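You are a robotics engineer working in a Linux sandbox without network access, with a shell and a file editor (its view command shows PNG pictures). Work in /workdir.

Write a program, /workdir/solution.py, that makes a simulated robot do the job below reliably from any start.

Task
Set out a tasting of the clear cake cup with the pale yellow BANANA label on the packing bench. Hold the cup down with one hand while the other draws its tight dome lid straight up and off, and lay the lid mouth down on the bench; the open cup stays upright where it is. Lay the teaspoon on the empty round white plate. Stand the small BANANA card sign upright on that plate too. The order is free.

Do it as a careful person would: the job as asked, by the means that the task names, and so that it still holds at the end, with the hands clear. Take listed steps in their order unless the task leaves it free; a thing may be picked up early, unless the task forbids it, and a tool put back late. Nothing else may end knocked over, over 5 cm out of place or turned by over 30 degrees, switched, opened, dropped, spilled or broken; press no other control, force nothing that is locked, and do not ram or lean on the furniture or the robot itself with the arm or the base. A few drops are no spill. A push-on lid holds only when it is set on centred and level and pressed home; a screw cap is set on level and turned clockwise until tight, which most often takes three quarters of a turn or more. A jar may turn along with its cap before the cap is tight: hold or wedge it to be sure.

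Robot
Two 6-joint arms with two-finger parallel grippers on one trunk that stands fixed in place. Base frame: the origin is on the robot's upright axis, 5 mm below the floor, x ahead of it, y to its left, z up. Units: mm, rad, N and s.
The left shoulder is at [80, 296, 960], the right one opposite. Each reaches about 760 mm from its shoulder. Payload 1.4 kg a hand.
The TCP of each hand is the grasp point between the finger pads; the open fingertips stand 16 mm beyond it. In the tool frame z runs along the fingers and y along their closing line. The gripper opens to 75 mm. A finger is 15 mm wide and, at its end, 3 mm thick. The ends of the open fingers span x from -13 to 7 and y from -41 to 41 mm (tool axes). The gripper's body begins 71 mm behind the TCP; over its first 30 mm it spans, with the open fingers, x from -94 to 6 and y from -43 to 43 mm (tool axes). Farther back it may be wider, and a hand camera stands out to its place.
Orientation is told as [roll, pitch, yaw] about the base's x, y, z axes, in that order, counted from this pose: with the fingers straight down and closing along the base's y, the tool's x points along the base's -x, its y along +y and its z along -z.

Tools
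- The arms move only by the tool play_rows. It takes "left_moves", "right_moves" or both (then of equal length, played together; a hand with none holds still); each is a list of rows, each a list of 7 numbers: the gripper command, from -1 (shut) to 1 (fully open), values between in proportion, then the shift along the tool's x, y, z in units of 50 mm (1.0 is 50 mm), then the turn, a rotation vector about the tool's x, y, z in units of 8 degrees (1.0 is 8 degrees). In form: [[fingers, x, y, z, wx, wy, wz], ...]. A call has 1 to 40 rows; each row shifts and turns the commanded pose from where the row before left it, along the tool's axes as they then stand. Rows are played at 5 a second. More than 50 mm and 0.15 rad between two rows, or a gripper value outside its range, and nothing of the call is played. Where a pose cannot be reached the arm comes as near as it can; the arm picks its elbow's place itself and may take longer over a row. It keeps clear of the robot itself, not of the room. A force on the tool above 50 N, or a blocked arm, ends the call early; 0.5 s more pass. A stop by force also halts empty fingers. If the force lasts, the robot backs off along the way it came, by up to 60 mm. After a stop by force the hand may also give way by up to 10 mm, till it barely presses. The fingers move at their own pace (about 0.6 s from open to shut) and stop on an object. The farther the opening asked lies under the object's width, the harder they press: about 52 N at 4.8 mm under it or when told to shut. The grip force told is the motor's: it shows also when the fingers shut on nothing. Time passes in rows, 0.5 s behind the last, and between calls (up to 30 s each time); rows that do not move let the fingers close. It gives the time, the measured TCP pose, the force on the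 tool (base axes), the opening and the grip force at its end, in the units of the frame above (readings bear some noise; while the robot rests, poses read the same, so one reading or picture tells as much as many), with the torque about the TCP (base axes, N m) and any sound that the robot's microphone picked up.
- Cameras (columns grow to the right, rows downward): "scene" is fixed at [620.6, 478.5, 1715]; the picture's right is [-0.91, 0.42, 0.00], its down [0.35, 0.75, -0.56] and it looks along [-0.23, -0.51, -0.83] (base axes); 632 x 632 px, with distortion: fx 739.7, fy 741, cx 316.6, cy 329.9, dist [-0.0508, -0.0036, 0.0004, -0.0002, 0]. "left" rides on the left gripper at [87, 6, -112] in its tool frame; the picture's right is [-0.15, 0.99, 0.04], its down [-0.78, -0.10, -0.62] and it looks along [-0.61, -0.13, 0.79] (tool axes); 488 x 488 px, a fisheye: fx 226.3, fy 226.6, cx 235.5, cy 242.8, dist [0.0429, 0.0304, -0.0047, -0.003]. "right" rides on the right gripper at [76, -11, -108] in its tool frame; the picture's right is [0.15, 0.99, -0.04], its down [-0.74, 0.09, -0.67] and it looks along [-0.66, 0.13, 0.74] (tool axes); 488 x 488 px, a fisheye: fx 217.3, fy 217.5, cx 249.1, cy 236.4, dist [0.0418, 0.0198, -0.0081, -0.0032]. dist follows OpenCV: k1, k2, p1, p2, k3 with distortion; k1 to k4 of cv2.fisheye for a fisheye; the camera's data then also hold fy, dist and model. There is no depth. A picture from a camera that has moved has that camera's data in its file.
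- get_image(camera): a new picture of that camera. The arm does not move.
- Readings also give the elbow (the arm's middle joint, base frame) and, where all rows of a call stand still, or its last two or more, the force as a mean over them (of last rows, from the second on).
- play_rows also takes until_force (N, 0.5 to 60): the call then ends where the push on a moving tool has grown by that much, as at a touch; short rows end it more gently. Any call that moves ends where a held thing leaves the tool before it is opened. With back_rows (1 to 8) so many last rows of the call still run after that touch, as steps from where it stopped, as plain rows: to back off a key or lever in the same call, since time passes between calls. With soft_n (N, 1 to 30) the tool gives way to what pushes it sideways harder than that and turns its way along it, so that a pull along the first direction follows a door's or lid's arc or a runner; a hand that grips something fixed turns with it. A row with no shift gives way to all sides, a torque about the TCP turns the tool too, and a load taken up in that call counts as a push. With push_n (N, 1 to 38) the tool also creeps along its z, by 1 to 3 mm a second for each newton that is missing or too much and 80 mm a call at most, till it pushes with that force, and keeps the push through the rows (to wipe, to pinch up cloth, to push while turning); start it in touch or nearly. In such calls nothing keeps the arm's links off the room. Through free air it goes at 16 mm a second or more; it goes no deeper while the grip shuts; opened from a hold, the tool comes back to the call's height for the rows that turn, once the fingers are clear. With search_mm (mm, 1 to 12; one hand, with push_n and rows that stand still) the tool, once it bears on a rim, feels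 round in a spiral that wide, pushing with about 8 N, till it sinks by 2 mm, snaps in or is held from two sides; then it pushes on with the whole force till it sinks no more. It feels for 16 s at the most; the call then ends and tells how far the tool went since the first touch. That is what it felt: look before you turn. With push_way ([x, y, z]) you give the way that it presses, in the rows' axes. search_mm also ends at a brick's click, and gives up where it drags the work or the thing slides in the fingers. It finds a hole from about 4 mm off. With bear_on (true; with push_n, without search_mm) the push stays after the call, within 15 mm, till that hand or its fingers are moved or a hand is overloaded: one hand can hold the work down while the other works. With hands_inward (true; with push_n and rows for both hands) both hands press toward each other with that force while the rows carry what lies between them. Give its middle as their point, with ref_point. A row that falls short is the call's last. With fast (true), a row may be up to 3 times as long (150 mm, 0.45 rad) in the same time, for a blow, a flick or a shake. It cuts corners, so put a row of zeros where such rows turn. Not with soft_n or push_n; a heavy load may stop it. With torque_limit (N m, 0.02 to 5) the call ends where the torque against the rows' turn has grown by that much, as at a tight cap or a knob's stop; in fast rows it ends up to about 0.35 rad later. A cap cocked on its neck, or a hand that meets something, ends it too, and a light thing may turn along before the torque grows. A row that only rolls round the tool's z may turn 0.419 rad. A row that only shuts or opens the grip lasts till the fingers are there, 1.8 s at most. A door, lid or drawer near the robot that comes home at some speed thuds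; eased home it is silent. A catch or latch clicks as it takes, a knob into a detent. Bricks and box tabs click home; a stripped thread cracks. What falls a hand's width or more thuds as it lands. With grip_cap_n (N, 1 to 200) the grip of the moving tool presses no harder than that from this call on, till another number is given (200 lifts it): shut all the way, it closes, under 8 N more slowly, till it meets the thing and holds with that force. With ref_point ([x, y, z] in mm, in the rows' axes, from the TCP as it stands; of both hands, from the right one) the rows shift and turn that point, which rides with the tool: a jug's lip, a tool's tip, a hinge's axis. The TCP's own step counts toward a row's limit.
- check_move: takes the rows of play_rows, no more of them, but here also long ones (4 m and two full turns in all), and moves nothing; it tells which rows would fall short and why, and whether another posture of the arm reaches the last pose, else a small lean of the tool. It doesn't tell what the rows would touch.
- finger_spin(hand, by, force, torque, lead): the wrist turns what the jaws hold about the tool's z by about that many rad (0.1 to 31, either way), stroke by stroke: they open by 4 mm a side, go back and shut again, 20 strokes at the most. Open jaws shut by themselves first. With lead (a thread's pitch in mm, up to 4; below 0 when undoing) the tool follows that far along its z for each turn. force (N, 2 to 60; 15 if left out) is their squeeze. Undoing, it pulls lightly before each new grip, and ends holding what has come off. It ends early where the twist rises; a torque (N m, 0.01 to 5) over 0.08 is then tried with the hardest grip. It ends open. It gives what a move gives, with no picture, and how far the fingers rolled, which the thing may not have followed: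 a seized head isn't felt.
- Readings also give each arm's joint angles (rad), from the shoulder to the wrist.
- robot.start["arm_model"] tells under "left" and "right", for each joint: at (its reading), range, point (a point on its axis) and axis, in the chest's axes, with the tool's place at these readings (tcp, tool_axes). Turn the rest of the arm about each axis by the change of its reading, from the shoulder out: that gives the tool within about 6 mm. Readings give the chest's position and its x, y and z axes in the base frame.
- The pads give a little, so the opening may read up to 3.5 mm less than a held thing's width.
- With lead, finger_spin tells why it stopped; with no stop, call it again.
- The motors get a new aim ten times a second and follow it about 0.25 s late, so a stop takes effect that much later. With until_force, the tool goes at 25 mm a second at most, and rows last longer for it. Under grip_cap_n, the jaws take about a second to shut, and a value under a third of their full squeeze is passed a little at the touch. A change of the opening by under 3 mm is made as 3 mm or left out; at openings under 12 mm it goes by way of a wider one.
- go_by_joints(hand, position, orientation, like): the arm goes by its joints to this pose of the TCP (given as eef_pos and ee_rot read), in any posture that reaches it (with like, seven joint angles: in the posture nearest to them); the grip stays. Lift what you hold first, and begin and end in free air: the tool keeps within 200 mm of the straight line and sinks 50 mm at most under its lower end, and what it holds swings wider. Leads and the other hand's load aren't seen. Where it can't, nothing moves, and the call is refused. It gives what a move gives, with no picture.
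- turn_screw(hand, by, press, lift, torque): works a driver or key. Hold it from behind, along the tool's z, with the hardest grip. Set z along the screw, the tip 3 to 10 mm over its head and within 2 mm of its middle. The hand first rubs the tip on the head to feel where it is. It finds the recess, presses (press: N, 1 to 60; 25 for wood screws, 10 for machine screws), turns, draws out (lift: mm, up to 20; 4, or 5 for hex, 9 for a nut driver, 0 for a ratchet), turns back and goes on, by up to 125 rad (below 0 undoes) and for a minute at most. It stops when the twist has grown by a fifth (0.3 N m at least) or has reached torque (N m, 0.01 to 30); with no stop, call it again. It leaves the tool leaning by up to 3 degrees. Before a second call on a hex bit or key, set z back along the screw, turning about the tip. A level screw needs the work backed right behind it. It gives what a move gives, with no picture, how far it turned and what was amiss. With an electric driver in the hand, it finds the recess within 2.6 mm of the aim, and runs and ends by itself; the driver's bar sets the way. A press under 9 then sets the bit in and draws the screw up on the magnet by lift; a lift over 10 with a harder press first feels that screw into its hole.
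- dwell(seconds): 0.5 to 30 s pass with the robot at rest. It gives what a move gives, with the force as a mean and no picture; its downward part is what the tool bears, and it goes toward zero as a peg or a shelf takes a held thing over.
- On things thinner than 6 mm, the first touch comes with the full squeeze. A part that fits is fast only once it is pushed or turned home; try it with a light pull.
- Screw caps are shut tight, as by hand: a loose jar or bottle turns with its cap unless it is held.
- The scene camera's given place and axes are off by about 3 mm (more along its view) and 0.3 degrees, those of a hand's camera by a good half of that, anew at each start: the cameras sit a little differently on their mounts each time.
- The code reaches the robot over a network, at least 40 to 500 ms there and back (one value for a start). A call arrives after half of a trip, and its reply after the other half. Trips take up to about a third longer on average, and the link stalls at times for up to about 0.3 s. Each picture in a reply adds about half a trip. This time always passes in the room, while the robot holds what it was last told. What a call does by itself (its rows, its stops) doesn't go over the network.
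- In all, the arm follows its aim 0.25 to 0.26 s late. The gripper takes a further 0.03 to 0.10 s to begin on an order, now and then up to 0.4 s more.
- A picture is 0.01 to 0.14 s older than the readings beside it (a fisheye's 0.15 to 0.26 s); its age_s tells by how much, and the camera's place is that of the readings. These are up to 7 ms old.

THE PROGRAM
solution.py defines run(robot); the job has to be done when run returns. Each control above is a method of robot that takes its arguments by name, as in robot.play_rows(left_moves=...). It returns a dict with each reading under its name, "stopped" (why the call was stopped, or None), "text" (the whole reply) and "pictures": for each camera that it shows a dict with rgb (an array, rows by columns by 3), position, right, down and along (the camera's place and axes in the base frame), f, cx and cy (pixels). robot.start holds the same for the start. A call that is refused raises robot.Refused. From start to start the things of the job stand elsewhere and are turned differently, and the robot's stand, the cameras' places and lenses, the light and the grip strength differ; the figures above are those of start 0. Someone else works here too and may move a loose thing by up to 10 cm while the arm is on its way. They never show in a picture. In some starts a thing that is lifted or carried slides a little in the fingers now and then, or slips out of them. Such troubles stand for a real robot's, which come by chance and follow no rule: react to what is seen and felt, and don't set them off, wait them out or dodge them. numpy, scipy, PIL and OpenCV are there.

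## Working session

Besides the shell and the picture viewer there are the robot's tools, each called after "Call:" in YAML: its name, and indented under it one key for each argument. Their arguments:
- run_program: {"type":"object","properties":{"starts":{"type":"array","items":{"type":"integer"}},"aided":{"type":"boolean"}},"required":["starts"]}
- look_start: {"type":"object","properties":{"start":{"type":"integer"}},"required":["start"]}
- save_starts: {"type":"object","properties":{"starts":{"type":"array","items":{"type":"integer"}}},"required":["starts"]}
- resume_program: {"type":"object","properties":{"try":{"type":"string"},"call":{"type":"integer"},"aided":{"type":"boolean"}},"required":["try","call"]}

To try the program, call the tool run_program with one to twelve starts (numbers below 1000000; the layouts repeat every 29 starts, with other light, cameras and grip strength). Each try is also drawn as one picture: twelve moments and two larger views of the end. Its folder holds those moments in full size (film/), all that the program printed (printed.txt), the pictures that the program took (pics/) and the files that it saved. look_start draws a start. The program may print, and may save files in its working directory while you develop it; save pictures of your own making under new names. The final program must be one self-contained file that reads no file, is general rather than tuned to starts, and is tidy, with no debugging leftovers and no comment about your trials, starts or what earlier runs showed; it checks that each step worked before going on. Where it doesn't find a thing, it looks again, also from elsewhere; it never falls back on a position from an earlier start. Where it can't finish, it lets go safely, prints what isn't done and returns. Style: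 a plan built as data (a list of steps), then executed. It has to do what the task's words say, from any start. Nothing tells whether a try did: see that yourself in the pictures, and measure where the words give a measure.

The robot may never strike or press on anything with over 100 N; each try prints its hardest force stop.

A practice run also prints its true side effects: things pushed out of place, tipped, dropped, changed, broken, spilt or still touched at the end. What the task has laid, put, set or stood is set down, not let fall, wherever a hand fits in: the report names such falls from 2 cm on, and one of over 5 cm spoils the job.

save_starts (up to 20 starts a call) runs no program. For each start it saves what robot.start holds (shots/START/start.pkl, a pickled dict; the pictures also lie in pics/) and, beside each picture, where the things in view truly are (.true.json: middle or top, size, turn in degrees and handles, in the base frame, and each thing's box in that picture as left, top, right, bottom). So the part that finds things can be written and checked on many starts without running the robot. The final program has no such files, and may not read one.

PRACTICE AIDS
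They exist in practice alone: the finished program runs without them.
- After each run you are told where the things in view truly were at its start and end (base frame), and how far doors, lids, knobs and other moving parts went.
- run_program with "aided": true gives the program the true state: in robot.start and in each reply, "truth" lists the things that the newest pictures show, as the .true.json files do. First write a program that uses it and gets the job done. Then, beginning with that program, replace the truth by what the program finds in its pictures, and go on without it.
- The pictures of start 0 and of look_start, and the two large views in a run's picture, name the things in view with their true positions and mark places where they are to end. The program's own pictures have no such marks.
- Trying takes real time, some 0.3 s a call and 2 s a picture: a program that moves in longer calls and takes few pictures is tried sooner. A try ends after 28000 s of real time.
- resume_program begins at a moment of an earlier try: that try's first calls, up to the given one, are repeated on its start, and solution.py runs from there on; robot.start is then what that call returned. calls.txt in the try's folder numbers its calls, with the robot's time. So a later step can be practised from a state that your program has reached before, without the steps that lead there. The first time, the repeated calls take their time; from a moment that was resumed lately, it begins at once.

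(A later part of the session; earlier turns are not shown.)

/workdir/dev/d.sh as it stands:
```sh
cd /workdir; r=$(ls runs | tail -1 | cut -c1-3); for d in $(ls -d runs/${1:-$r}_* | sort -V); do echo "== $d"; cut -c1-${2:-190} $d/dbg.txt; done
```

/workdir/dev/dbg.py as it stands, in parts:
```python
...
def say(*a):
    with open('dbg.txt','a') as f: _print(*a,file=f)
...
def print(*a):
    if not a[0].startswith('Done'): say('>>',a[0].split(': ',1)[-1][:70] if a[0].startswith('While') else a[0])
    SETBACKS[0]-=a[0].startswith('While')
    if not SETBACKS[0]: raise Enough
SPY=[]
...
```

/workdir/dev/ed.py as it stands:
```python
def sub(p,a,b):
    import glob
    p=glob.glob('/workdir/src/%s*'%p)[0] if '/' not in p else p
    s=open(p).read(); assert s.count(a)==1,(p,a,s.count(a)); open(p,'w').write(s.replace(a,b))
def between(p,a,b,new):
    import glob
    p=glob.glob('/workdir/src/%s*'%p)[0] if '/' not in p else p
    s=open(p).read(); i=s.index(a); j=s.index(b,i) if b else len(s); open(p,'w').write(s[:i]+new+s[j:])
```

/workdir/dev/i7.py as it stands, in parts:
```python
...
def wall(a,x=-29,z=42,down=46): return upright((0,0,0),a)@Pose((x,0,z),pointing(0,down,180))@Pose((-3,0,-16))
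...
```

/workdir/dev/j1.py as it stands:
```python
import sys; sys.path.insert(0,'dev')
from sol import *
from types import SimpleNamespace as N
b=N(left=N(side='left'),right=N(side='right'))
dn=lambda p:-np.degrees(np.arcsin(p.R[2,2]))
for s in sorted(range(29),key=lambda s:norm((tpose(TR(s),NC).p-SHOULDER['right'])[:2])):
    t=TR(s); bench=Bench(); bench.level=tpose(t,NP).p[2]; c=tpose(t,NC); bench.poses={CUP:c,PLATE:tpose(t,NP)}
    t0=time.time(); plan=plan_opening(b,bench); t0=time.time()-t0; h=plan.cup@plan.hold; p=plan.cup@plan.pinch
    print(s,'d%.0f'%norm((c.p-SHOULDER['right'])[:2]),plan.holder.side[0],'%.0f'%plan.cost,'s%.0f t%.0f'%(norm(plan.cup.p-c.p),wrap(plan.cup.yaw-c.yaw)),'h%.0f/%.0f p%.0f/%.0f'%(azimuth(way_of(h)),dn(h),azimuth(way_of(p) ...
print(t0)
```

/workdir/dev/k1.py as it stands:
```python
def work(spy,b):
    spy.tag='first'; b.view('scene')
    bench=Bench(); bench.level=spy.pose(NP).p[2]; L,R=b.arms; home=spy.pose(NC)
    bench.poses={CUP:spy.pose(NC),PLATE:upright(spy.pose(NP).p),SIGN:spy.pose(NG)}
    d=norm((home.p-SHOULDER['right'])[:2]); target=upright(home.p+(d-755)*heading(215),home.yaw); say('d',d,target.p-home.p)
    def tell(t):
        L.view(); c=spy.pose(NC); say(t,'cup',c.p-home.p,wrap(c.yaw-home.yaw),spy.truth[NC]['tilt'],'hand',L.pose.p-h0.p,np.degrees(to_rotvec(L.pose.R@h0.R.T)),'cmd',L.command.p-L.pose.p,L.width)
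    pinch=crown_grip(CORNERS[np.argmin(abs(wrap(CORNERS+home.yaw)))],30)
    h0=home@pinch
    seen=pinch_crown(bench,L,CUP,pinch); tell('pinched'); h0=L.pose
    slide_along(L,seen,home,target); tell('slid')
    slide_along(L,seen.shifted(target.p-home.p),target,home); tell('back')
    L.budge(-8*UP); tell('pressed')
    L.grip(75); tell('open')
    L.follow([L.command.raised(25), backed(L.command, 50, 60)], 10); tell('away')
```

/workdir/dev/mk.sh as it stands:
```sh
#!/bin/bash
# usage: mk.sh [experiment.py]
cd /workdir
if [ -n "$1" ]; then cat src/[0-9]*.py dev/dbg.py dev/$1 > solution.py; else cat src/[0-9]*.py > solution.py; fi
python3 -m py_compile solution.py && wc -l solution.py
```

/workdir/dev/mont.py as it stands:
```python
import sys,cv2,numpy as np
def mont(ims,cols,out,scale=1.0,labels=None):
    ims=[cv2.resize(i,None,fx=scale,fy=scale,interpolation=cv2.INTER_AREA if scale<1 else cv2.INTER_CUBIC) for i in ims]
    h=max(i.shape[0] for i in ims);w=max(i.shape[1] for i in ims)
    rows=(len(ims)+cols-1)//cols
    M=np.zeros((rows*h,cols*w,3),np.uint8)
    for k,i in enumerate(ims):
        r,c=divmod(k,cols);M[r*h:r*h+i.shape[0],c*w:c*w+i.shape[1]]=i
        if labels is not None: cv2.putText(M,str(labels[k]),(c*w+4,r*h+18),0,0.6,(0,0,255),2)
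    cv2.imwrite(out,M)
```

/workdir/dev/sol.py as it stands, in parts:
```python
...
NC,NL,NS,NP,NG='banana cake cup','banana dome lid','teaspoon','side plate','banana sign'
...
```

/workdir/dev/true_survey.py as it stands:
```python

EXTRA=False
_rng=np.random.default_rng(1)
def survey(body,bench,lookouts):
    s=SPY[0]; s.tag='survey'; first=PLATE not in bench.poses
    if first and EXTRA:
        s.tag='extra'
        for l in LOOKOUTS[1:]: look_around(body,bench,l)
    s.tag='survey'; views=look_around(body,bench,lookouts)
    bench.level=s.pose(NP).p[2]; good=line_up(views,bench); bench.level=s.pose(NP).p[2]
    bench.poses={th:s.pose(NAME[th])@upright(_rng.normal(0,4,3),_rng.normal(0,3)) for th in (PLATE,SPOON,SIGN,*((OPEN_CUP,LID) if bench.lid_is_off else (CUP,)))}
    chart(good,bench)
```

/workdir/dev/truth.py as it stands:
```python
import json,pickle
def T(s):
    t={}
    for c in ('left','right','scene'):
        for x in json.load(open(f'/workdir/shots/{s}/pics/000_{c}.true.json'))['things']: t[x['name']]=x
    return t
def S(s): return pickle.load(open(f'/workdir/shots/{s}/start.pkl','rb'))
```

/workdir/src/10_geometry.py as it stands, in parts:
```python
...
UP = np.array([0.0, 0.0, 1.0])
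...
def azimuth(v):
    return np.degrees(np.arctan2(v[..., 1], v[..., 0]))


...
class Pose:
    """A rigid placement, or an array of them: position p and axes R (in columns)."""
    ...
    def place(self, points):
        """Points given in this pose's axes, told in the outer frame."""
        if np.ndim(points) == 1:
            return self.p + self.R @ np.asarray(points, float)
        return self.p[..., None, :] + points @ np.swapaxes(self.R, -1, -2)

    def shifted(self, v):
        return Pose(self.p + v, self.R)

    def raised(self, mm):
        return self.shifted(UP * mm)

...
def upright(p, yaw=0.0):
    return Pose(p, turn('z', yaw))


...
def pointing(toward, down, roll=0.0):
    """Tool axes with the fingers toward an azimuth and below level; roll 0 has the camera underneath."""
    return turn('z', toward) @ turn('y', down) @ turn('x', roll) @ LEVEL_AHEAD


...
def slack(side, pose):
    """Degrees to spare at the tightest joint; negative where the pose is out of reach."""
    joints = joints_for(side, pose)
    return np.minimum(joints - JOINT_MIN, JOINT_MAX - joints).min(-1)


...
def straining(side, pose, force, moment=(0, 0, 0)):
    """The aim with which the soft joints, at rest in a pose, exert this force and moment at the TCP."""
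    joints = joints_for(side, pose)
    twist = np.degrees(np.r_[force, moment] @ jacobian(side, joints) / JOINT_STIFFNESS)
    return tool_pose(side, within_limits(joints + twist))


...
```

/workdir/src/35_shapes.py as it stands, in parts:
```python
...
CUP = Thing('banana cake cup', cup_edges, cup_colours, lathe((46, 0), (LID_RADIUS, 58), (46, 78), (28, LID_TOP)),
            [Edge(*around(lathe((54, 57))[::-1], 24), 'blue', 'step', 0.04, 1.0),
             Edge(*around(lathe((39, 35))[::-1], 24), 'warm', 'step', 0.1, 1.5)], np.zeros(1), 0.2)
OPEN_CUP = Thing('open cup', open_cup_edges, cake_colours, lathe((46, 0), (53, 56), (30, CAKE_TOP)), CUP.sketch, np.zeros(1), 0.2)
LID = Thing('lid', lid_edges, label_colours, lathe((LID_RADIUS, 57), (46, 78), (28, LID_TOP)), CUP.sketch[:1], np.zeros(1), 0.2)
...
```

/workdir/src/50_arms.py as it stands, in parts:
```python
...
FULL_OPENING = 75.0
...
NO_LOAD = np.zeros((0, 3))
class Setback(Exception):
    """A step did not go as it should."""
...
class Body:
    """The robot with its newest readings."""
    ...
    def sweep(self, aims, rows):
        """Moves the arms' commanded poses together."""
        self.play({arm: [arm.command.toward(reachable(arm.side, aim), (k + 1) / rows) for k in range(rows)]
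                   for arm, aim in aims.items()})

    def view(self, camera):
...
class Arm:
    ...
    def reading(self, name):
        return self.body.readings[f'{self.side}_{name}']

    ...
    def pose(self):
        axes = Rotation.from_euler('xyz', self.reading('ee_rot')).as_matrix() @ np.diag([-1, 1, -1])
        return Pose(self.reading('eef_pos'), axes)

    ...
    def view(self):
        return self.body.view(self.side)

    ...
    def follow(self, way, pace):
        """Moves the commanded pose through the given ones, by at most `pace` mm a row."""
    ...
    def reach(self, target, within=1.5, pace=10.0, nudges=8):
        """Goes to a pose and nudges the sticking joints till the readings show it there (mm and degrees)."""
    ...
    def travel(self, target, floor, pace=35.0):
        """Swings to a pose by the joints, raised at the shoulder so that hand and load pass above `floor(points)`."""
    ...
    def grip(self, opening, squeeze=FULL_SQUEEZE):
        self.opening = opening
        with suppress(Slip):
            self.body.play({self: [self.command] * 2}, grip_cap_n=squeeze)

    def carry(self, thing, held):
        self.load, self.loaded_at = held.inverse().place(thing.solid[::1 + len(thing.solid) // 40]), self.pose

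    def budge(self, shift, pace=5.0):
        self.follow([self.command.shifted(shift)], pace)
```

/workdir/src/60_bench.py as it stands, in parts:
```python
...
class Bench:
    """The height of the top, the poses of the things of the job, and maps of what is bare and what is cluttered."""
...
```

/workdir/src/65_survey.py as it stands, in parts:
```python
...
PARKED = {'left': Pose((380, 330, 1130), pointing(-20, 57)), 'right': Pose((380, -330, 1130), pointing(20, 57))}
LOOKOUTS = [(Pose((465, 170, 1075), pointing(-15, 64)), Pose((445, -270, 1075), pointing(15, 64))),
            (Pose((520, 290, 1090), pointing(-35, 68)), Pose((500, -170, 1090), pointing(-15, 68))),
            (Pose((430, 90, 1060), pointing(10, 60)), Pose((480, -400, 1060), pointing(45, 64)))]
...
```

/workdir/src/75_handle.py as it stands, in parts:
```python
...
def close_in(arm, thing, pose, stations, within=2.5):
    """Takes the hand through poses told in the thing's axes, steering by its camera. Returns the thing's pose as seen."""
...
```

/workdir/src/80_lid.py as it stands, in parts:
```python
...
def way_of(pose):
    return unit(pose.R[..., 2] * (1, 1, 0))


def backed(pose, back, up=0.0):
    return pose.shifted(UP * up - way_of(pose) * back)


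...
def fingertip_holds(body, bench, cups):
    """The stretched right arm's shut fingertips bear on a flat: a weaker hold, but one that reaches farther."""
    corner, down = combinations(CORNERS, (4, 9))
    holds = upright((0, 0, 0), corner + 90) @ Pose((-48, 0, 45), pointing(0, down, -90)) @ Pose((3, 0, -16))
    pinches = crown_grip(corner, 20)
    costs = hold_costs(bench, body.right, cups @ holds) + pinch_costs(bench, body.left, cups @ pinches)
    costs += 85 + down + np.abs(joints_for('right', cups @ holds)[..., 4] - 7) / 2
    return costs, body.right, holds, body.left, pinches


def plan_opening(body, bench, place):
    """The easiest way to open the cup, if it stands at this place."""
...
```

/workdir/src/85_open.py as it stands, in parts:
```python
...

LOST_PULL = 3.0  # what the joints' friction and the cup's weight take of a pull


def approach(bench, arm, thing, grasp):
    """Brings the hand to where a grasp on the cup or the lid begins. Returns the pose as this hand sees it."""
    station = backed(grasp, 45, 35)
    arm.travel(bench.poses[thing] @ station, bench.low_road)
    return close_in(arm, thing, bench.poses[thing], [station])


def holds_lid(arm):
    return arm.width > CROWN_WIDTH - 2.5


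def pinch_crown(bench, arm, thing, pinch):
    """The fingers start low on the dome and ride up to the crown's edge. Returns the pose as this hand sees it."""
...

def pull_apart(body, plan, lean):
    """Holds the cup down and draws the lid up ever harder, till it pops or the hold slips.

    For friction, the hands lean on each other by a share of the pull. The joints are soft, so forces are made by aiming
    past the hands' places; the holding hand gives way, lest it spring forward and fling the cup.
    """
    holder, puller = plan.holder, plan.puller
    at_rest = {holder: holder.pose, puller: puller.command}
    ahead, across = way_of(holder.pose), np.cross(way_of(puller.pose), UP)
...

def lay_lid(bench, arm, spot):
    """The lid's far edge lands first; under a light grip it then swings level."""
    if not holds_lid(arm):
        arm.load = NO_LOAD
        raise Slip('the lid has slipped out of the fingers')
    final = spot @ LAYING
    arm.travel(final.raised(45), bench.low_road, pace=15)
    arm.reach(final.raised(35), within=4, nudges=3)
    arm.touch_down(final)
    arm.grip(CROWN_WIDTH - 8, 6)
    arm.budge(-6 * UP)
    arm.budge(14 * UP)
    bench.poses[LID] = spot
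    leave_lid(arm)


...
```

View /workdir/dev/z.png

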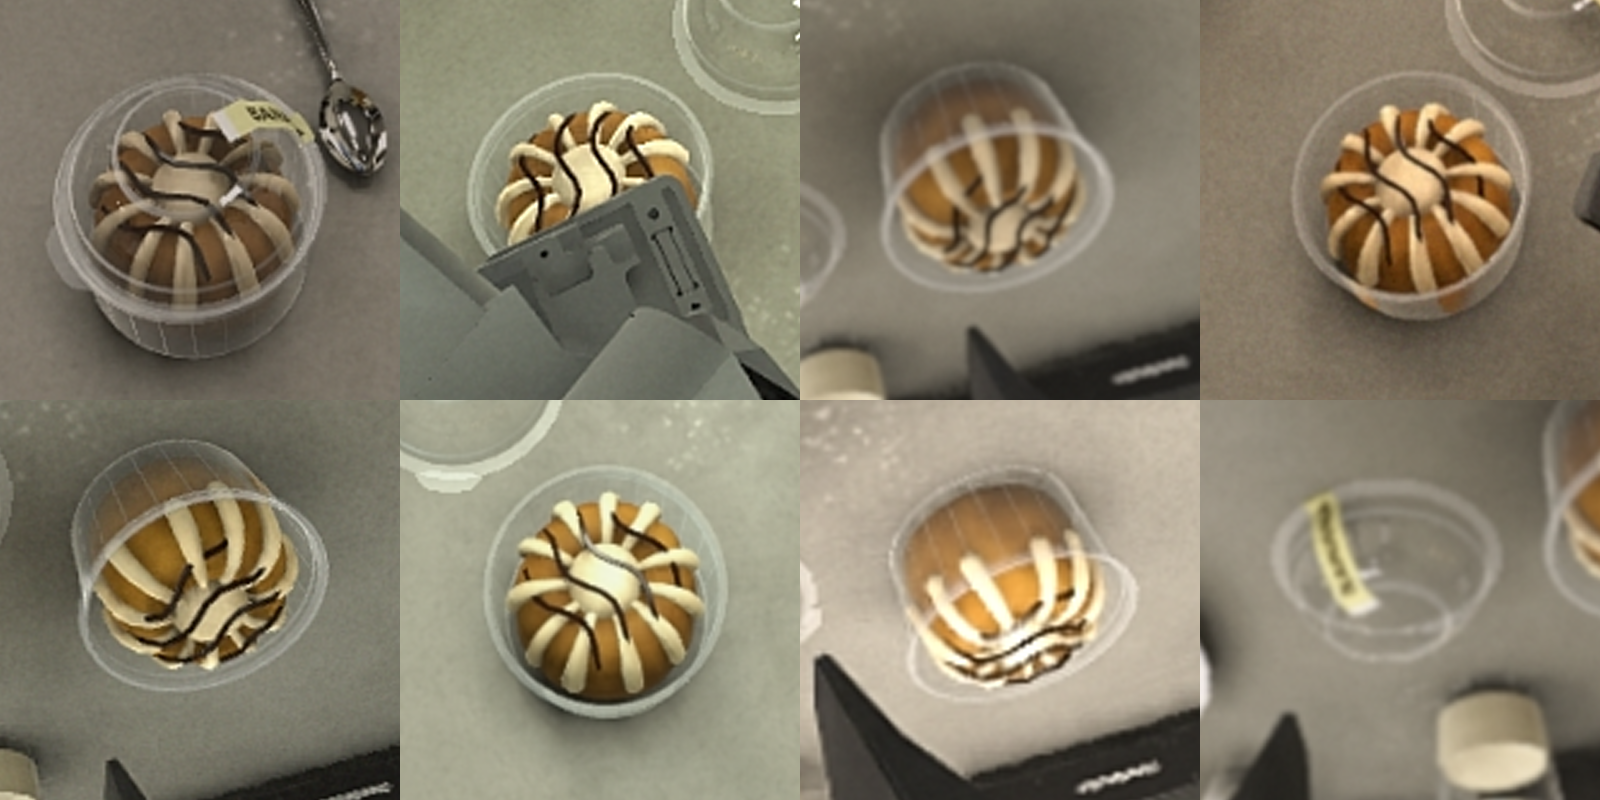

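```bash
cd /workdir; python3 - <<'E'
exec(open('/workdir/dev/ed.py').read())
between('85','LOST_PULL = 3.0','def approach','')
between('85','def pull_apart','def lay_lid','''def hold_wall(arm, cup, hold):
    """Brings the hand onto the cup's wall. Returns the cup's pose as this hand sees it."""
    cup = close_in(arm, CUP, cup, [backed(hold, 45, 35), backed(hold, 20, 2)], within=1.5)
    arm.reach(cup @ hold, within=1.5, nudges=3)
    for _ in range(3 if arm.opening else 0):
        arm.grip(62, 4)
        say('   wedge', arm.width)
        if arm.width > 70:
            break
        arm.grip(FULL_OPENING)
        arm.budge(5 * way_of(arm.pose))
    return cup


def pull_apart(body, plan, lean):
    """Holds the cup down and draws the lid up ever harder, till it pops or the hold slips.

    For friction, the hands lean on each other by a share of the pull.
    """
    holder, puller = plan.holder, plan.puller
    at_rest = {arm: arm.command for arm in body.arms}
    ahead, lever = way_of(holder.pose), holder.pose.place((0, 0, 16)) - puller.pose.place((5, 0, 10))
    apart, slipped = puller.pose.p[2] - holder.pose.p[2], 0
    p0, h0 = puller.pose.p, holder.pose.p
    say('   lag', np.int32(holder.command.p - h0), np.int32(puller.command.p - p0))
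    with suppress(Setback):
        for pull in np.arange(0, 26, 0.5):
            if holder.opening and pull % 2 == 0:
                holder.grip(62, np.clip(0.8 * pull, 4, 18))
            drawing, holding = pull * (UP - lean * ahead), pull * (lean * ahead - 0.4 * UP)
            body.sweep({puller: straining(puller.side, at_rest[puller], drawing, np.cross(lever, drawing)),
                        holder: straining(holder.side, at_rest[holder], holding)}, 2)
            before, apart = apart, puller.pose.p[2] - holder.pose.p[2]
            slipped += max(apart - before - 0.8, 0)
            if pull % 3 == 0 and pull: say('   ', lean, pull, 'sl %.1f' % slipped, 'P', np.int32(puller.pose.p - p0), 'H', np.int32(holder.pose.p - h0), holder.width, puller.width)
            if 'pop' in body.sounds or slipped > 7:
                break
    say('   end', pull, 'P', np.int32(puller.pose.p - p0), 'H', np.int32(holder.pose.p - h0), holder.width, puller.width, body.sounds)
    if 'pop' in body.sounds:
        at_rest = {puller: at_rest[puller].raised(70), holder: backed(at_rest[holder], 15)}
    with suppress(Slip):
        body.sweep(at_rest, 12)
    if holder.opening:
        holder.grip(FULL_OPENING)
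    holder.follow([backed(holder.command, 45, 15)], 12)


def draw_lid(body, bench, plan):
    """The left arm springs forward when the lid pops, so before it takes hold the cup is moved a little toward it."""
    holder, puller = plan.holder, plan.puller
    holder.opening, allowance, leans = (FULL_OPENING, 20, (0.3, 0.55, 0.8)) if holder is body.left else (0, 0, (1.2, 1.7))
    cup = approach(bench, holder, CUP, backed(plan.hold, allowance))
    pinch_crown(bench, puller, CUP, plan.pinch)
    puller.carry(LID, plan.pinch)
    aside = allowance * np.cross(UP, way_of(puller.pose))
    cup, ready = cup.shifted(aside), puller.pose.shifted(aside)
    for lean in leans:
        puller.reach(ready, within=3, pace=4, nudges=4)
        cup = hold_wall(holder, cup, plan.hold)
        pull_apart(body, plan, lean)
        if 'pop' in body.sounds or not holds_lid(puller):
            break
    if 'pop' not in body.sounds:
        puller.load = NO_LOAD
        raise Setback('the lid did not come off')
    bench.lid_is_off = True
    bench.poses[LID] = bench.poses[OPEN_CUP] = bench.poses.pop(CUP)
    holder.travel(PARKED[holder.side], bench.high_road)


''')
sub('80',"costs += 85 + down","costs += 45 + down")
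E
cat > dev/lid_only.py <<'E'
exec_=None
E
cat dev/true_survey.py > dev/lid_only.py; echo "PLAN=PLAN[1:3]; SETBACKS[0]=1" >> dev/lid_only.py
sed -i 's/plan_opening(b,bench)/plan_opening(b,bench,c.p)/; s/plan.cup/(c@plan.nudge)/g' dev/j1.py; python3 dev/j1.py | tail -15 | cut -c1-22 | tr '\n' '|'; bash dev/mk.sh lid_only.py
```

```text
23 d740 l 5 s0 t0 h-54|19 d748 l 27 s8 t-15 h|24 d752 l 25 s8 t0 h-7|15 d755 l 33 s16 t3 h-|6 d758 l 34 s16 t3 h-6|13 d760 l 35 s16 t12 h|18 d766 l 48 s24 t6 h-|1 d770 l 55 s24 t-18 h|3 d785 r 56 s0 t0 h50/|20 d797 r 49 s0 t0 h59|25 d806 r 57 s0 t0 h39|16 d839 r 68 s4 t15 h5|9 d839 r 68 s4 t-15 h5|14 d861 r 88 s24 t3 h5|0.36480188369750977|1560 solution.py
```

Call:
run_program:
  starts: [23,7,15]
  aided: true

```text
start 23: the program ran to its end; ended at 158 s after 139 calls; force stops 0; side effects: cup banana was pushed out of place; cup banana/cap is still touched; cup banana was moved or tipped; picture: runs/043_start23/film.png
truly, at the start (base frame, mm): banana cake cup middle [510.0, 287.0, 927.0], turned -90.0 degrees; teaspoon middle [513.0, 144.0, 906.0], turned 143.0 degrees; side plate middle [492.0, -77.0, 909.0], turned 121.0 degrees; banana sign middle [523.0, -272.0, 924.0], turned 163.0 degrees; small banana cake middle [510.0, 287.0, 933.0], turned -62.0 degrees; banana dome lid middle [510.0, 287.0, 974.0], turned -90.0 degrees; glass of glaze middle [642.0, 93.0, 941.0], turned 146.0 degrees; left bench cupboard door middle [390.0, 172.0, 509.0], turned to 0.0 degrees (shut 0.0, open 108.0); right bench cupboard door middle [447.0, -391.0, 509.0], turned to 0.0 degrees (shut 0.0, open 108.0); spare silk sunflower middle [754.0, -262.0, 950.0], turned 96.0 degrees; bud pot middle [752.0, -263.0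, 925.0], turned 96.0 degrees
truly, at the end (base frame, mm): banana cake cup middle [557.0, 254.0, 928.0], turned -98.0 degrees; teaspoon middle [513.0, 144.0, 906.0], turned 143.0 degrees; side plate middle [492.0, -77.0, 909.0], turned 121.0 degrees; banana sign middle [523.0, -272.0, 924.0], turned 163.0 degrees; banana dome lid middle [556.0, 255.0, 975.0], turned -98.0 degrees; small banana cake middle [556.0, 254.0, 934.0], turned -72.0 degrees; glass of glaze middle [642.0, 93.0, 941.0], turned 146.0 degrees; microwave door middle [775.0, 334.0, 1040.0], turned to 0.0 degrees (shut 0.0, open 100.0); microwave timer dial middle [771.0, 102.0, 996.0], turned to 0.0 degrees (shut 0.0, open 300.0); microwave power dial middle [771.0, 102.0, 1093.0], turned to 180.0 degrees (shut 0.0, open 180.0); cream jug middle [732.0, -90.0, 949.0], turned 170.0 degrees; microwave turntable middle [941.0, 342.0, 947.0], turned to 0.0 degrees (shut 0.0, open 90.0)
truly, parts that move: left bench cupboard door turns from 0 (shut) to 108 (open) degrees: 0 at the start, 0 to 0 on the way, 0 at the end; right bench cupboard door turns from 0 (shut) to 108 (open) degrees: 0 at the start, 0 to 0 on the way, 0 at the end; microwave door turns from 0 (shut) to 100 (open) degrees: 0 at the start, 0 to 0 on the way, 0 at the end; microwave power dial turns from 0 (shut) to 180 (open) degrees: 180 at the start, 180 to 180 on the way, 180 at the end; microwave timer dial turns from 0 (shut) to 300 (open) degrees: 0 at the start, 0 to 0 on the way, 0 at the end; microwave turntable turns from 0 (shut) to 90 (open) degrees: 0 at the start, 0 to 0 on the way, 0 at the end

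start 7: the program ran to its end; ended at 208 s after 154 calls; force stops 0; side effects: none; picture: runs/043_start7/film.png
truly, at the start (base frame, mm): banana cake cup middle [511.0, 146.0, 938.0], turned -79.0 degrees; teaspoon middle [409.0, 35.0, 917.0], turned 135.0 degrees; side plate middle [460.0, -155.0, 920.0], turned 89.0 degrees; banana sign middle [514.0, -306.0, 935.0], turned -132.0 degrees; banana dome lid middle [511.0, 146.0, 984.0], turned -79.0 degrees; small banana cake middle [511.0, 146.0, 944.0], turned -51.0 degrees; carrot dome lid middle [595.0, -594.0, 984.0], turned -57.0 degrees; small carrot cake middle [595.0, -594.0, 944.0], turned -130.0 degrees; carrot cake cup middle [595.0, -594.0, 938.0], turned -57.0 degrees
truly, at the end (base frame, mm): banana cake cup middle [498.0, 117.0, 938.0], turned -74.0 degrees; teaspoon middle [409.0, 35.0, 917.0], turned 135.0 degrees; side plate middle [460.0, -155.0, 920.0], turned 89.0 degrees; banana sign middle [514.0, -306.0, 935.0], turned -132.0 degrees; banana dome lid middle [507.0, 165.0, 962.0], turned -67.0 degrees; small banana cake middle [498.0, 118.0, 944.0], turned -45.0 degrees; microwave door middle [768.0, 214.0, 1051.0], turned to 0.0 degrees (shut 0.0, open 100.0); microwave power dial middle [738.0, -15.0, 1104.0], turned to 180.0 degrees (shut 0.0, open 180.0); microwave timer dial middle [738.0, -15.0, 1007.0], turned to 0.0 degrees (shut 0.0, open 300.0); glass of glaze middle [668.0, -82.0, 952.0], turned 67.0 degrees; cream jug middle [648.0, -198.0, 960.0], turned -138.0 degrees
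truly, parts that move: microwave door turns from 0 (shut) to 100 (open) degrees: 0 at the start, 0 to 0 on the way, 0 at the end; microwave power dial turns from 0 (shut) to 180 (open) degrees: 180 at the start, 180 to 180 on the way, 180 at the end; microwave timer dial turns from 0 (shut) to 300 (open) degrees: 0 at the start, 0 to 0 on the way, 0 at the end; microwave turntable turns from 0 (shut) to 90 (open) degrees: 0 at the start, 0 to 0 on the way, 0 at the end

start 15: the program ran to its end; ended at 161 s after 138 calls; force stops 0; side effects: cup banana/cap is still touched; picture: runs/043_start15/film.png
truly, at the start (base frame, mm): banana cake cup middle [560.0, 266.0, 938.0], turned -67.0 degrees; teaspoon middle [619.0, 184.0, 917.0], turned 7.0 degrees; side plate middle [548.0, -105.0, 920.0], turned 100.0 degrees; banana sign middle [449.0, -288.0, 934.0], turned -49.0 degrees; small banana cake middle [560.0, 266.0, 944.0], turned -39.0 degrees; banana dome lid middle [560.0, 266.0, 985.0], turned -67.0 degrees; left bench cupboard door middle [430.0, 193.0, 520.0], turned to 0.0 degrees (shut 0.0, open 108.0); right bench cupboard door middle [464.0, -373.0, 520.0], turned to 0.0 degrees (shut 0.0, open 108.0)
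truly, at the end (base frame, mm): banana cake cup middle [552.0, 272.0, 938.0], turned -66.0 degrees; teaspoon middle [619.0, 184.0, 917.0], turned 7.0 degrees; side plate middle [548.0, -105.0, 920.0], turned 100.0 degrees; banana sign middle [449.0, -288.0, 934.0], turned -49.0 degrees; banana dome lid middle [553.0, 272.0, 985.0], turned -69.0 degrees; small banana cake middle [552.0, 273.0, 944.0], turned -37.0 degrees; glass of glaze middle [734.0, 97.0, 952.0], turned 111.0 degrees; microwave door middle [821.0, 339.0, 1051.0], turned to 0.0 degrees (shut 0.0, open 100.0); microwave timer dial middle [808.0, 108.0, 1007.0], turned to 0.0 degrees (shut 0.0, open 300.0); microwave power dial middle [808.0, 108.0, 1104.0], turned to 180.0 degrees (shut 0.0, open 180.0); cream jug middle [746.0, -99.0, 960.0], turned 153.0 degrees
truly, parts that move: left bench cupboard door turns from 0 (shut) to 108 (open) degrees: 0 at the start, 0 to 0 on the way, 0 at the end; right bench cupboard door turns from 0 (shut) to 108 (open) degrees: 0 at the start, 0 to 0 on the way, 0 at the end; microwave power dial turns from 0 (shut) to 180 (open) degrees: 180 at the start, 180 to 180 on the way, 180 at the end; microwave timer dial turns from 0 (shut) to 300 (open) degrees: 0 at the start, 0 to 0 on the way, 0 at the end; microwave door turns from 0 (shut) to 100 (open) degrees: 0 at the start, 0 to 0 on the way, 0 at the end; microwave turntable turns from 0 (shut) to 90 (open) degrees: 0 at the start, 0 to 0 on the way, 0 at the end
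```

```bash
cd /workdir; bash dev/d.sh "" 100
```

```text
== runs/043_start7
open 14 left cost 0 s0 t-0 hold -77/46 pinch dn 19 cup [511 146 938] y-79 t0
  at right [ 5.5 -0.7  1.9] 57.0
   wedge 66.0
   wedge 69.0
   wedge 72.5
  pull 50 cup [511 153 938] y-80 t1
   lag [ -1 -11   0] [ -9   8 -17]
    0.3 3.0 sl 3.1 P [ 1 -2  2] H [ 0  0 -3] 66.5 53.8
   ! 64 2 (left hand): the held thing left the tool; th None
   end 5.0 P [ 4 -6  2] H [ 0  3 -9] 61.2 53.8 
  after cup [503 162 939] y-77 t2
   wedge 72.5
  pull 83 cup [504 160 939] y-77 t1
   lag [ 0 -3  5] [ -4   1 -18]
    0.55 3.0 sl 0.0 P [0 0 2] H [0 0 0] 72.5 53.8
    0.55 6.0 sl 0.1 P [0 0 3] H [0 0 0] 72.5 53.8
    0.55 9.0 sl 6.2 P [ 3  0 11] H [ 1  0 -1] 65.2 53.8
   end 9.5 P [ 3  0 13] H [ 1  0 -1] 65.2 53.8 
   ! 109 12 (left hand): the held thing left the tool; t None
  after cup [505 155 941] y-77 t4
   wedge 71.5
  pull 126 cup [504 156 941] y-76 t4
   lag [ 0 -6  1] [ -7   3 -11]
    0.8 3.0 sl 0.2 P [ 0 -1  2] H [ 0  0 -1] 67.2 53.8
    0.8 6.0 sl 0.2 P [ 0 -1  4] H [ 0 -1 -1] 67.2 53.8
   end 8.5 P [-26  47  90] H [ -4 -22  -1] 63.0 47.5 pop
  after cup [498 117 938] y-74 t0
  lay 154 [434. 276. 853.] 42.0 47.5
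>> the lid has slipped out of the fingers.
ENOUGH
== runs/043_start15
nudge 16 cup [560 266 938] y-67 t0
  at left [4.9 0.2 2.8] 55.0
open 34 left cost 25 s8 t0 hold -65/46 pinch dn 9 cup [555 263 938] y-66 t0
  at right [4.  0.  0.8] 5.0
   wedge 70.6
  pull 68 cup [552 277 938] y-68 t0
   lag [-1 -9 -3] [ -4  -1 -32]
   ! 74 1 (left hand): the held thing left the tool; th None
    0.3 3.0 sl 8.0 P [ 6 -7  3] H [-1 -4 -7] 60.7 54.1
   end 3.0 P [ 6 -7  3] H [-1 -4 -7] 60.7 54.1 
  after cup [561 266 938] y-69 t0
   wedge 70.4
  pull 96 cup [555 273 938] y-68 t0
   lag [ 1 -6  6] [-18   9 -33]
   ! 103 2 (left hand): the held thing left the tool; th None
   end 2.0 P [ 3 -6  2] H [ 0  1 -3] 62.3 54.1 
  after cup [545 282 938] y-64 t1
   wedge 71.3
  pull 127 cup [549 279 938] y-66 t0
   lag [-2 -6  5] [  1 -10 -40]
   ! 134 2 (left hand): the held thing left the tool; th None
   end 2.0 P [ 1 -3  2] H [ 1  1 -2] 61.4 54.1 
  after cup [552 272 938] y-66 t0
>> the lid did not come off.
ENOUGH
== runs/043_start23
open 14 left cost 85 s0 t0 hold -52/46 pinch dn 9 cup [510 287 927] y-90 t0
  at right [6.6 0.4 1.7] 23.0
   ! 48 2 (left hand): the held thing left the tool; th None
   wedge 60.5
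   wedge 60.8
   wedge 62.4
  pull 56 cup [504 294 927] y-88 t0
   lag [ 2 -2  0] [-14   4 -22]
   ! 57 2 (left hand): the held thing left the tool; th None
    0.3 3.0 sl 0.1 P [ 5 -3  1] H [3 1 0] 62.4 53.8
    0.3 6.0 sl 0.9 P [ 5 -2  5] H [ 3  1 -2] 62.4 53.8
   end 7.5 P [ 4 -2 15] H [ 4  1 -2] 62.4 53.8 
  after cup [505 287 928] y-89 t1
   wedge 64.6
   wedge 68.8
   wedge 70.4
  pull 100 cup [506 294 927] y-88 t0
   lag [ 2 -6  1] [-33  10 -28]
    0.55 3.0 sl 0.2 P [ 0 -2  2] H [ 0 -1 -1] 66.9 53.8
   ! 116 2 (left hand): the held thing left the tool; th None
    0.55 6.0 sl 0.2 P [ 5 -6  0] H [ 2 -2 -3] 60.5 53.8
    0.55 9.0 sl 1.2 P [ 5 -7  4] H [ 3 -4 -4] 60.5 53.8
    0.55 12.0 sl 6.2 P [ 5 -4 14] H [ 4 -5 -4] 60.8 53.8
   end 12.5 P [ 4 -3 17] H [ 4 -6 -4] 60.8 53.8 
  after cup [509 279 929] y-90 t3
>> something is in the way of the right hand.
ENOUGH
```

```bash
cd /workdir; cat dev/true_survey.py > dev/k1.py; cat >> dev/k1.py <<'E'
def _run(robot):
    body,bench=Body(robot),Bench(); L,R=body.arms; spy=SPY[0]
    for arm in body.arms: arm.follow([arm.command.raised(130)],35)
    survey(body,bench,LOOKOUTS[0]); bench.poses[CUP]=spy.pose(NC)
    plan=plan_opening(body,bench,bench.poses[CUP].p); way=azimuth(way_of(plan.hold))
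    cup=approach(bench,L,CUP,plan.hold); pinch_crown(bench,R,CUP,plan.pinch); r0=R.command
    def trial(lean,F,off=0,z=42,x=-29,dn=46):
        nonlocal cup
        hold=upright((0,0,0),way+off)@Pose((x,0,z),pointing(0,dn,180))@Pose((-3,0,-16))
        cup=close_in(L,CUP,cup,[backed(hold,45,35),backed(hold,20,2)],1.5); L.reach(cup@hold,1.2,nudges=4)
        rest={L:L.command,R:r0}; ahead=way_of(L.pose); lever=L.pose.place((0,0,16))-R.pose.place((5,0,10)); lag=(L.command.p-L.pose.p); c0=spy.pose(NC).p
        def exert(down,rows):
            with suppress(Slip): body.sweep({R:straining('right',r0,-lean*ahead,np.cross(lever,-lean*ahead)),L:straining('left',rest[L],(lean-2)*ahead-down*UP)},rows)
        exert(0,8)
        if F: L.grip(64,F)
        w=L.width; z0=L.pose.p[2]; zs=[]; g=L.reading('grip_force')
        for d in range(1,11 if z>30 else 1):
            exert(d,3); zs.append(int(z0-L.pose.p[2]))
            if zs[-1]>11: break
        L.view(); say(lean,F,off,z,dn,'lag %d,%d'%(lag@ahead,lag[2]),'w',w,g,L.width,R.width,zs,np.int32(spy.pose(NC).p-c0),spy.truth[NC]['tilt'],'sl%d'%slack('left',cup@hold))
        with suppress(Slip): body.sweep(rest,10)
        if z<30: say('  rest w',L.width,L.reading('grip_force'))
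        L.grip(75); L.follow([backed(L.command,45,20)],12)
    for a in [(3,3),(3,5),(3,8),(3,0),(5,0),(5,3),(5,5),(5,8),(5,12),(7,0),(7,8),(5,5,7),(5,5,-7),(5,5,0,42,-29,60),(5,5,0,50),(3,5),(6,12,-18,10,-27,65),(10,12,-18,10,-27,65)]:
        try: trial(*a)
        except Setback as e: say(a,e); break
E
bash dev/mk.sh k1.py; python3 -c "
exec(open('/workdir/dev/sol.py').read())
print({tuple(TR(s)[NC]['size']) for s in range(29)})"
```

```text
1585 solution.py
{(101.0, 96.0, 56.0)}
```

Call:
run_program:
  starts: [7]
  aided: true

```text
start 7: the program ran to its end; ended at 497 s after 379 calls; force stops 0; side effects: cup banana/cap is still touched; picture: runs/044_start7/film.png
truly, at the start (base frame, mm): banana cake cup middle [511.0, 146.0, 938.0], turned -79.0 degrees; teaspoon middle [409.0, 35.0, 917.0], turned 135.0 degrees; side plate middle [460.0, -155.0, 920.0], turned 89.0 degrees; banana sign middle [514.0, -306.0, 935.0], turned -132.0 degrees; banana dome lid middle [511.0, 146.0, 984.0], turned -79.0 degrees; small banana cake middle [511.0, 146.0, 944.0], turned -51.0 degrees; carrot dome lid middle [595.0, -594.0, 984.0], turned -57.0 degrees; small carrot cake middle [595.0, -594.0, 944.0], turned -130.0 degrees; carrot cake cup middle [595.0, -594.0, 938.0], turned -57.0 degrees
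truly, at the end (base frame, mm): banana cake cup middle [512.0, 149.0, 938.0], turned -78.0 degrees; teaspoon middle [409.0, 35.0, 917.0], turned 135.0 degrees; side plate middle [460.0, -155.0, 920.0], turned 89.0 degrees; banana sign middle [514.0, -306.0, 935.0], turned -132.0 degrees; banana dome lid middle [512.0, 149.0, 985.0], turned -78.0 degrees; small banana cake middle [512.0, 148.0, 944.0], turned -50.0 degrees; microwave door middle [768.0, 214.0, 1051.0], turned to 0.0 degrees (shut 0.0, open 100.0); microwave timer dial middle [738.0, -15.0, 1007.0], turned to 0.0 degrees (shut 0.0, open 300.0); glass of glaze middle [668.0, -82.0, 952.0], turned 67.0 degrees; microwave power dial middle [738.0, -15.0, 1104.0], turned to 180.0 degrees (shut 0.0, open 180.0); cream jug middle [648.0, -198.0, 960.0], turned -138.0 degrees; microwave turntable middle [934.0, 204.0, 958.0], turned to 0.0 degrees (shut 0.0, open 90.0)
truly, parts that move: microwave door turns from 0 (shut) to 100 (open) degrees: 0 at the start, 0 to 0 on the way, 0 at the end; microwave power dial turns from 0 (shut) to 180 (open) degrees: 180 at the start, 180 to 180 on the way, 180 at the end; microwave timer dial turns from 0 (shut) to 300 (open) degrees: 0 at the start, 0 to 0 on the way, 0 at the end; microwave turntable turns from 0 (shut) to 90 (open) degrees: 0 at the start, 0 to 0 on the way, 0 at the end
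```

```bash
cd /workdir; bash dev/d.sh "" 130 | grep -v '!'
```

```text
== runs/044_start7
  at right [ 4.6 -0.3  2.8] 57.0
3 3 0 42 46 lag 5,-4 w 71.2 1.8 62.5 54.0 [3, 3, 4, 5, 20] [0 0 0] 0 sl18
3 5 0 42 46 lag 8,5 w 72.5 3.3 64.0 54.0 [1, 1, 1, 4, 9, 13] [ 0 -1  0] 0 sl18
3 8 0 42 46 lag 8,4 w 67.2 4.6 63.5 54.0 [0, 0, 2, 5, 7, 12] [ 2 -3  0] 0 sl17
3 0 0 42 46 lag 7,4 w 75.0 0.1 75.0 54.0 [0, 0, 0, 2, 7, 11, 16] [-2  3 -1] 0 sl17
5 0 0 42 46 lag 8,5 w 75.0 0.2 75.0 54.0 [0, 0, 0, 2, 4, 8, 12] [0 1 0] 0 sl18
5 3 0 42 46 lag 5,7 w 72.5 2.5 62.5 54.0 [0, 0, 0, 0, 2, 6, 11, 16] [ 0  0 -1] 0 sl18
5 5 0 42 46 lag 3,1 w 72.0 5.3 65.0 54.0 [0, 1, 1, 7, 7, 12] [ 1 -2  0] 1 sl18
5 8 0 42 46 lag 9,4 w 73.5 4.5 70.2 54.0 [0, 0, 0, 2, 4, 11, 13] [0 0 0] 0 sl18
5 12 0 42 46 lag 7,6 w 65.5 7.2 63.0 54.0 [0, 2, 3, 5, 5, 6, 8, 14] [ 0 -1 -1] 0 sl18
7 0 0 42 46 lag 9,0 w 75.0 0.0 75.0 54.0 [0, 0, 0, 1, 4, 7, 12] [0 1 0] 0 sl18
7 8 0 42 46 lag 5,11 w 73.0 5.8 63.5 54.0 [0, 0, 0, 0, 0, 2, 2, 8, 15] [-1  0  0] 0 sl19
5 5 7 42 46 lag 8,-1 w 71.0 5.4 63.8 54.0 [0, 0, 0, 7, 19] [ 1 -3 -1] 0 sl8
5 5 -7 42 46 lag 6,9 w 73.5 5.0 63.5 54.0 [0, 0, 0, 0, 1, 1, 1, 2, 2, 21] [-1  0  0] 0 sl20
(5, 5, 0, 42, -29, 60) the banana cake cup is not where it was
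END cup [512 149 938] y-78 t1 | lid [512 149 985] y-78 t1 | teaspoon [409  35 917] y135 t0 | sign [ 514 -306  935] y-132 t0 | plat
```

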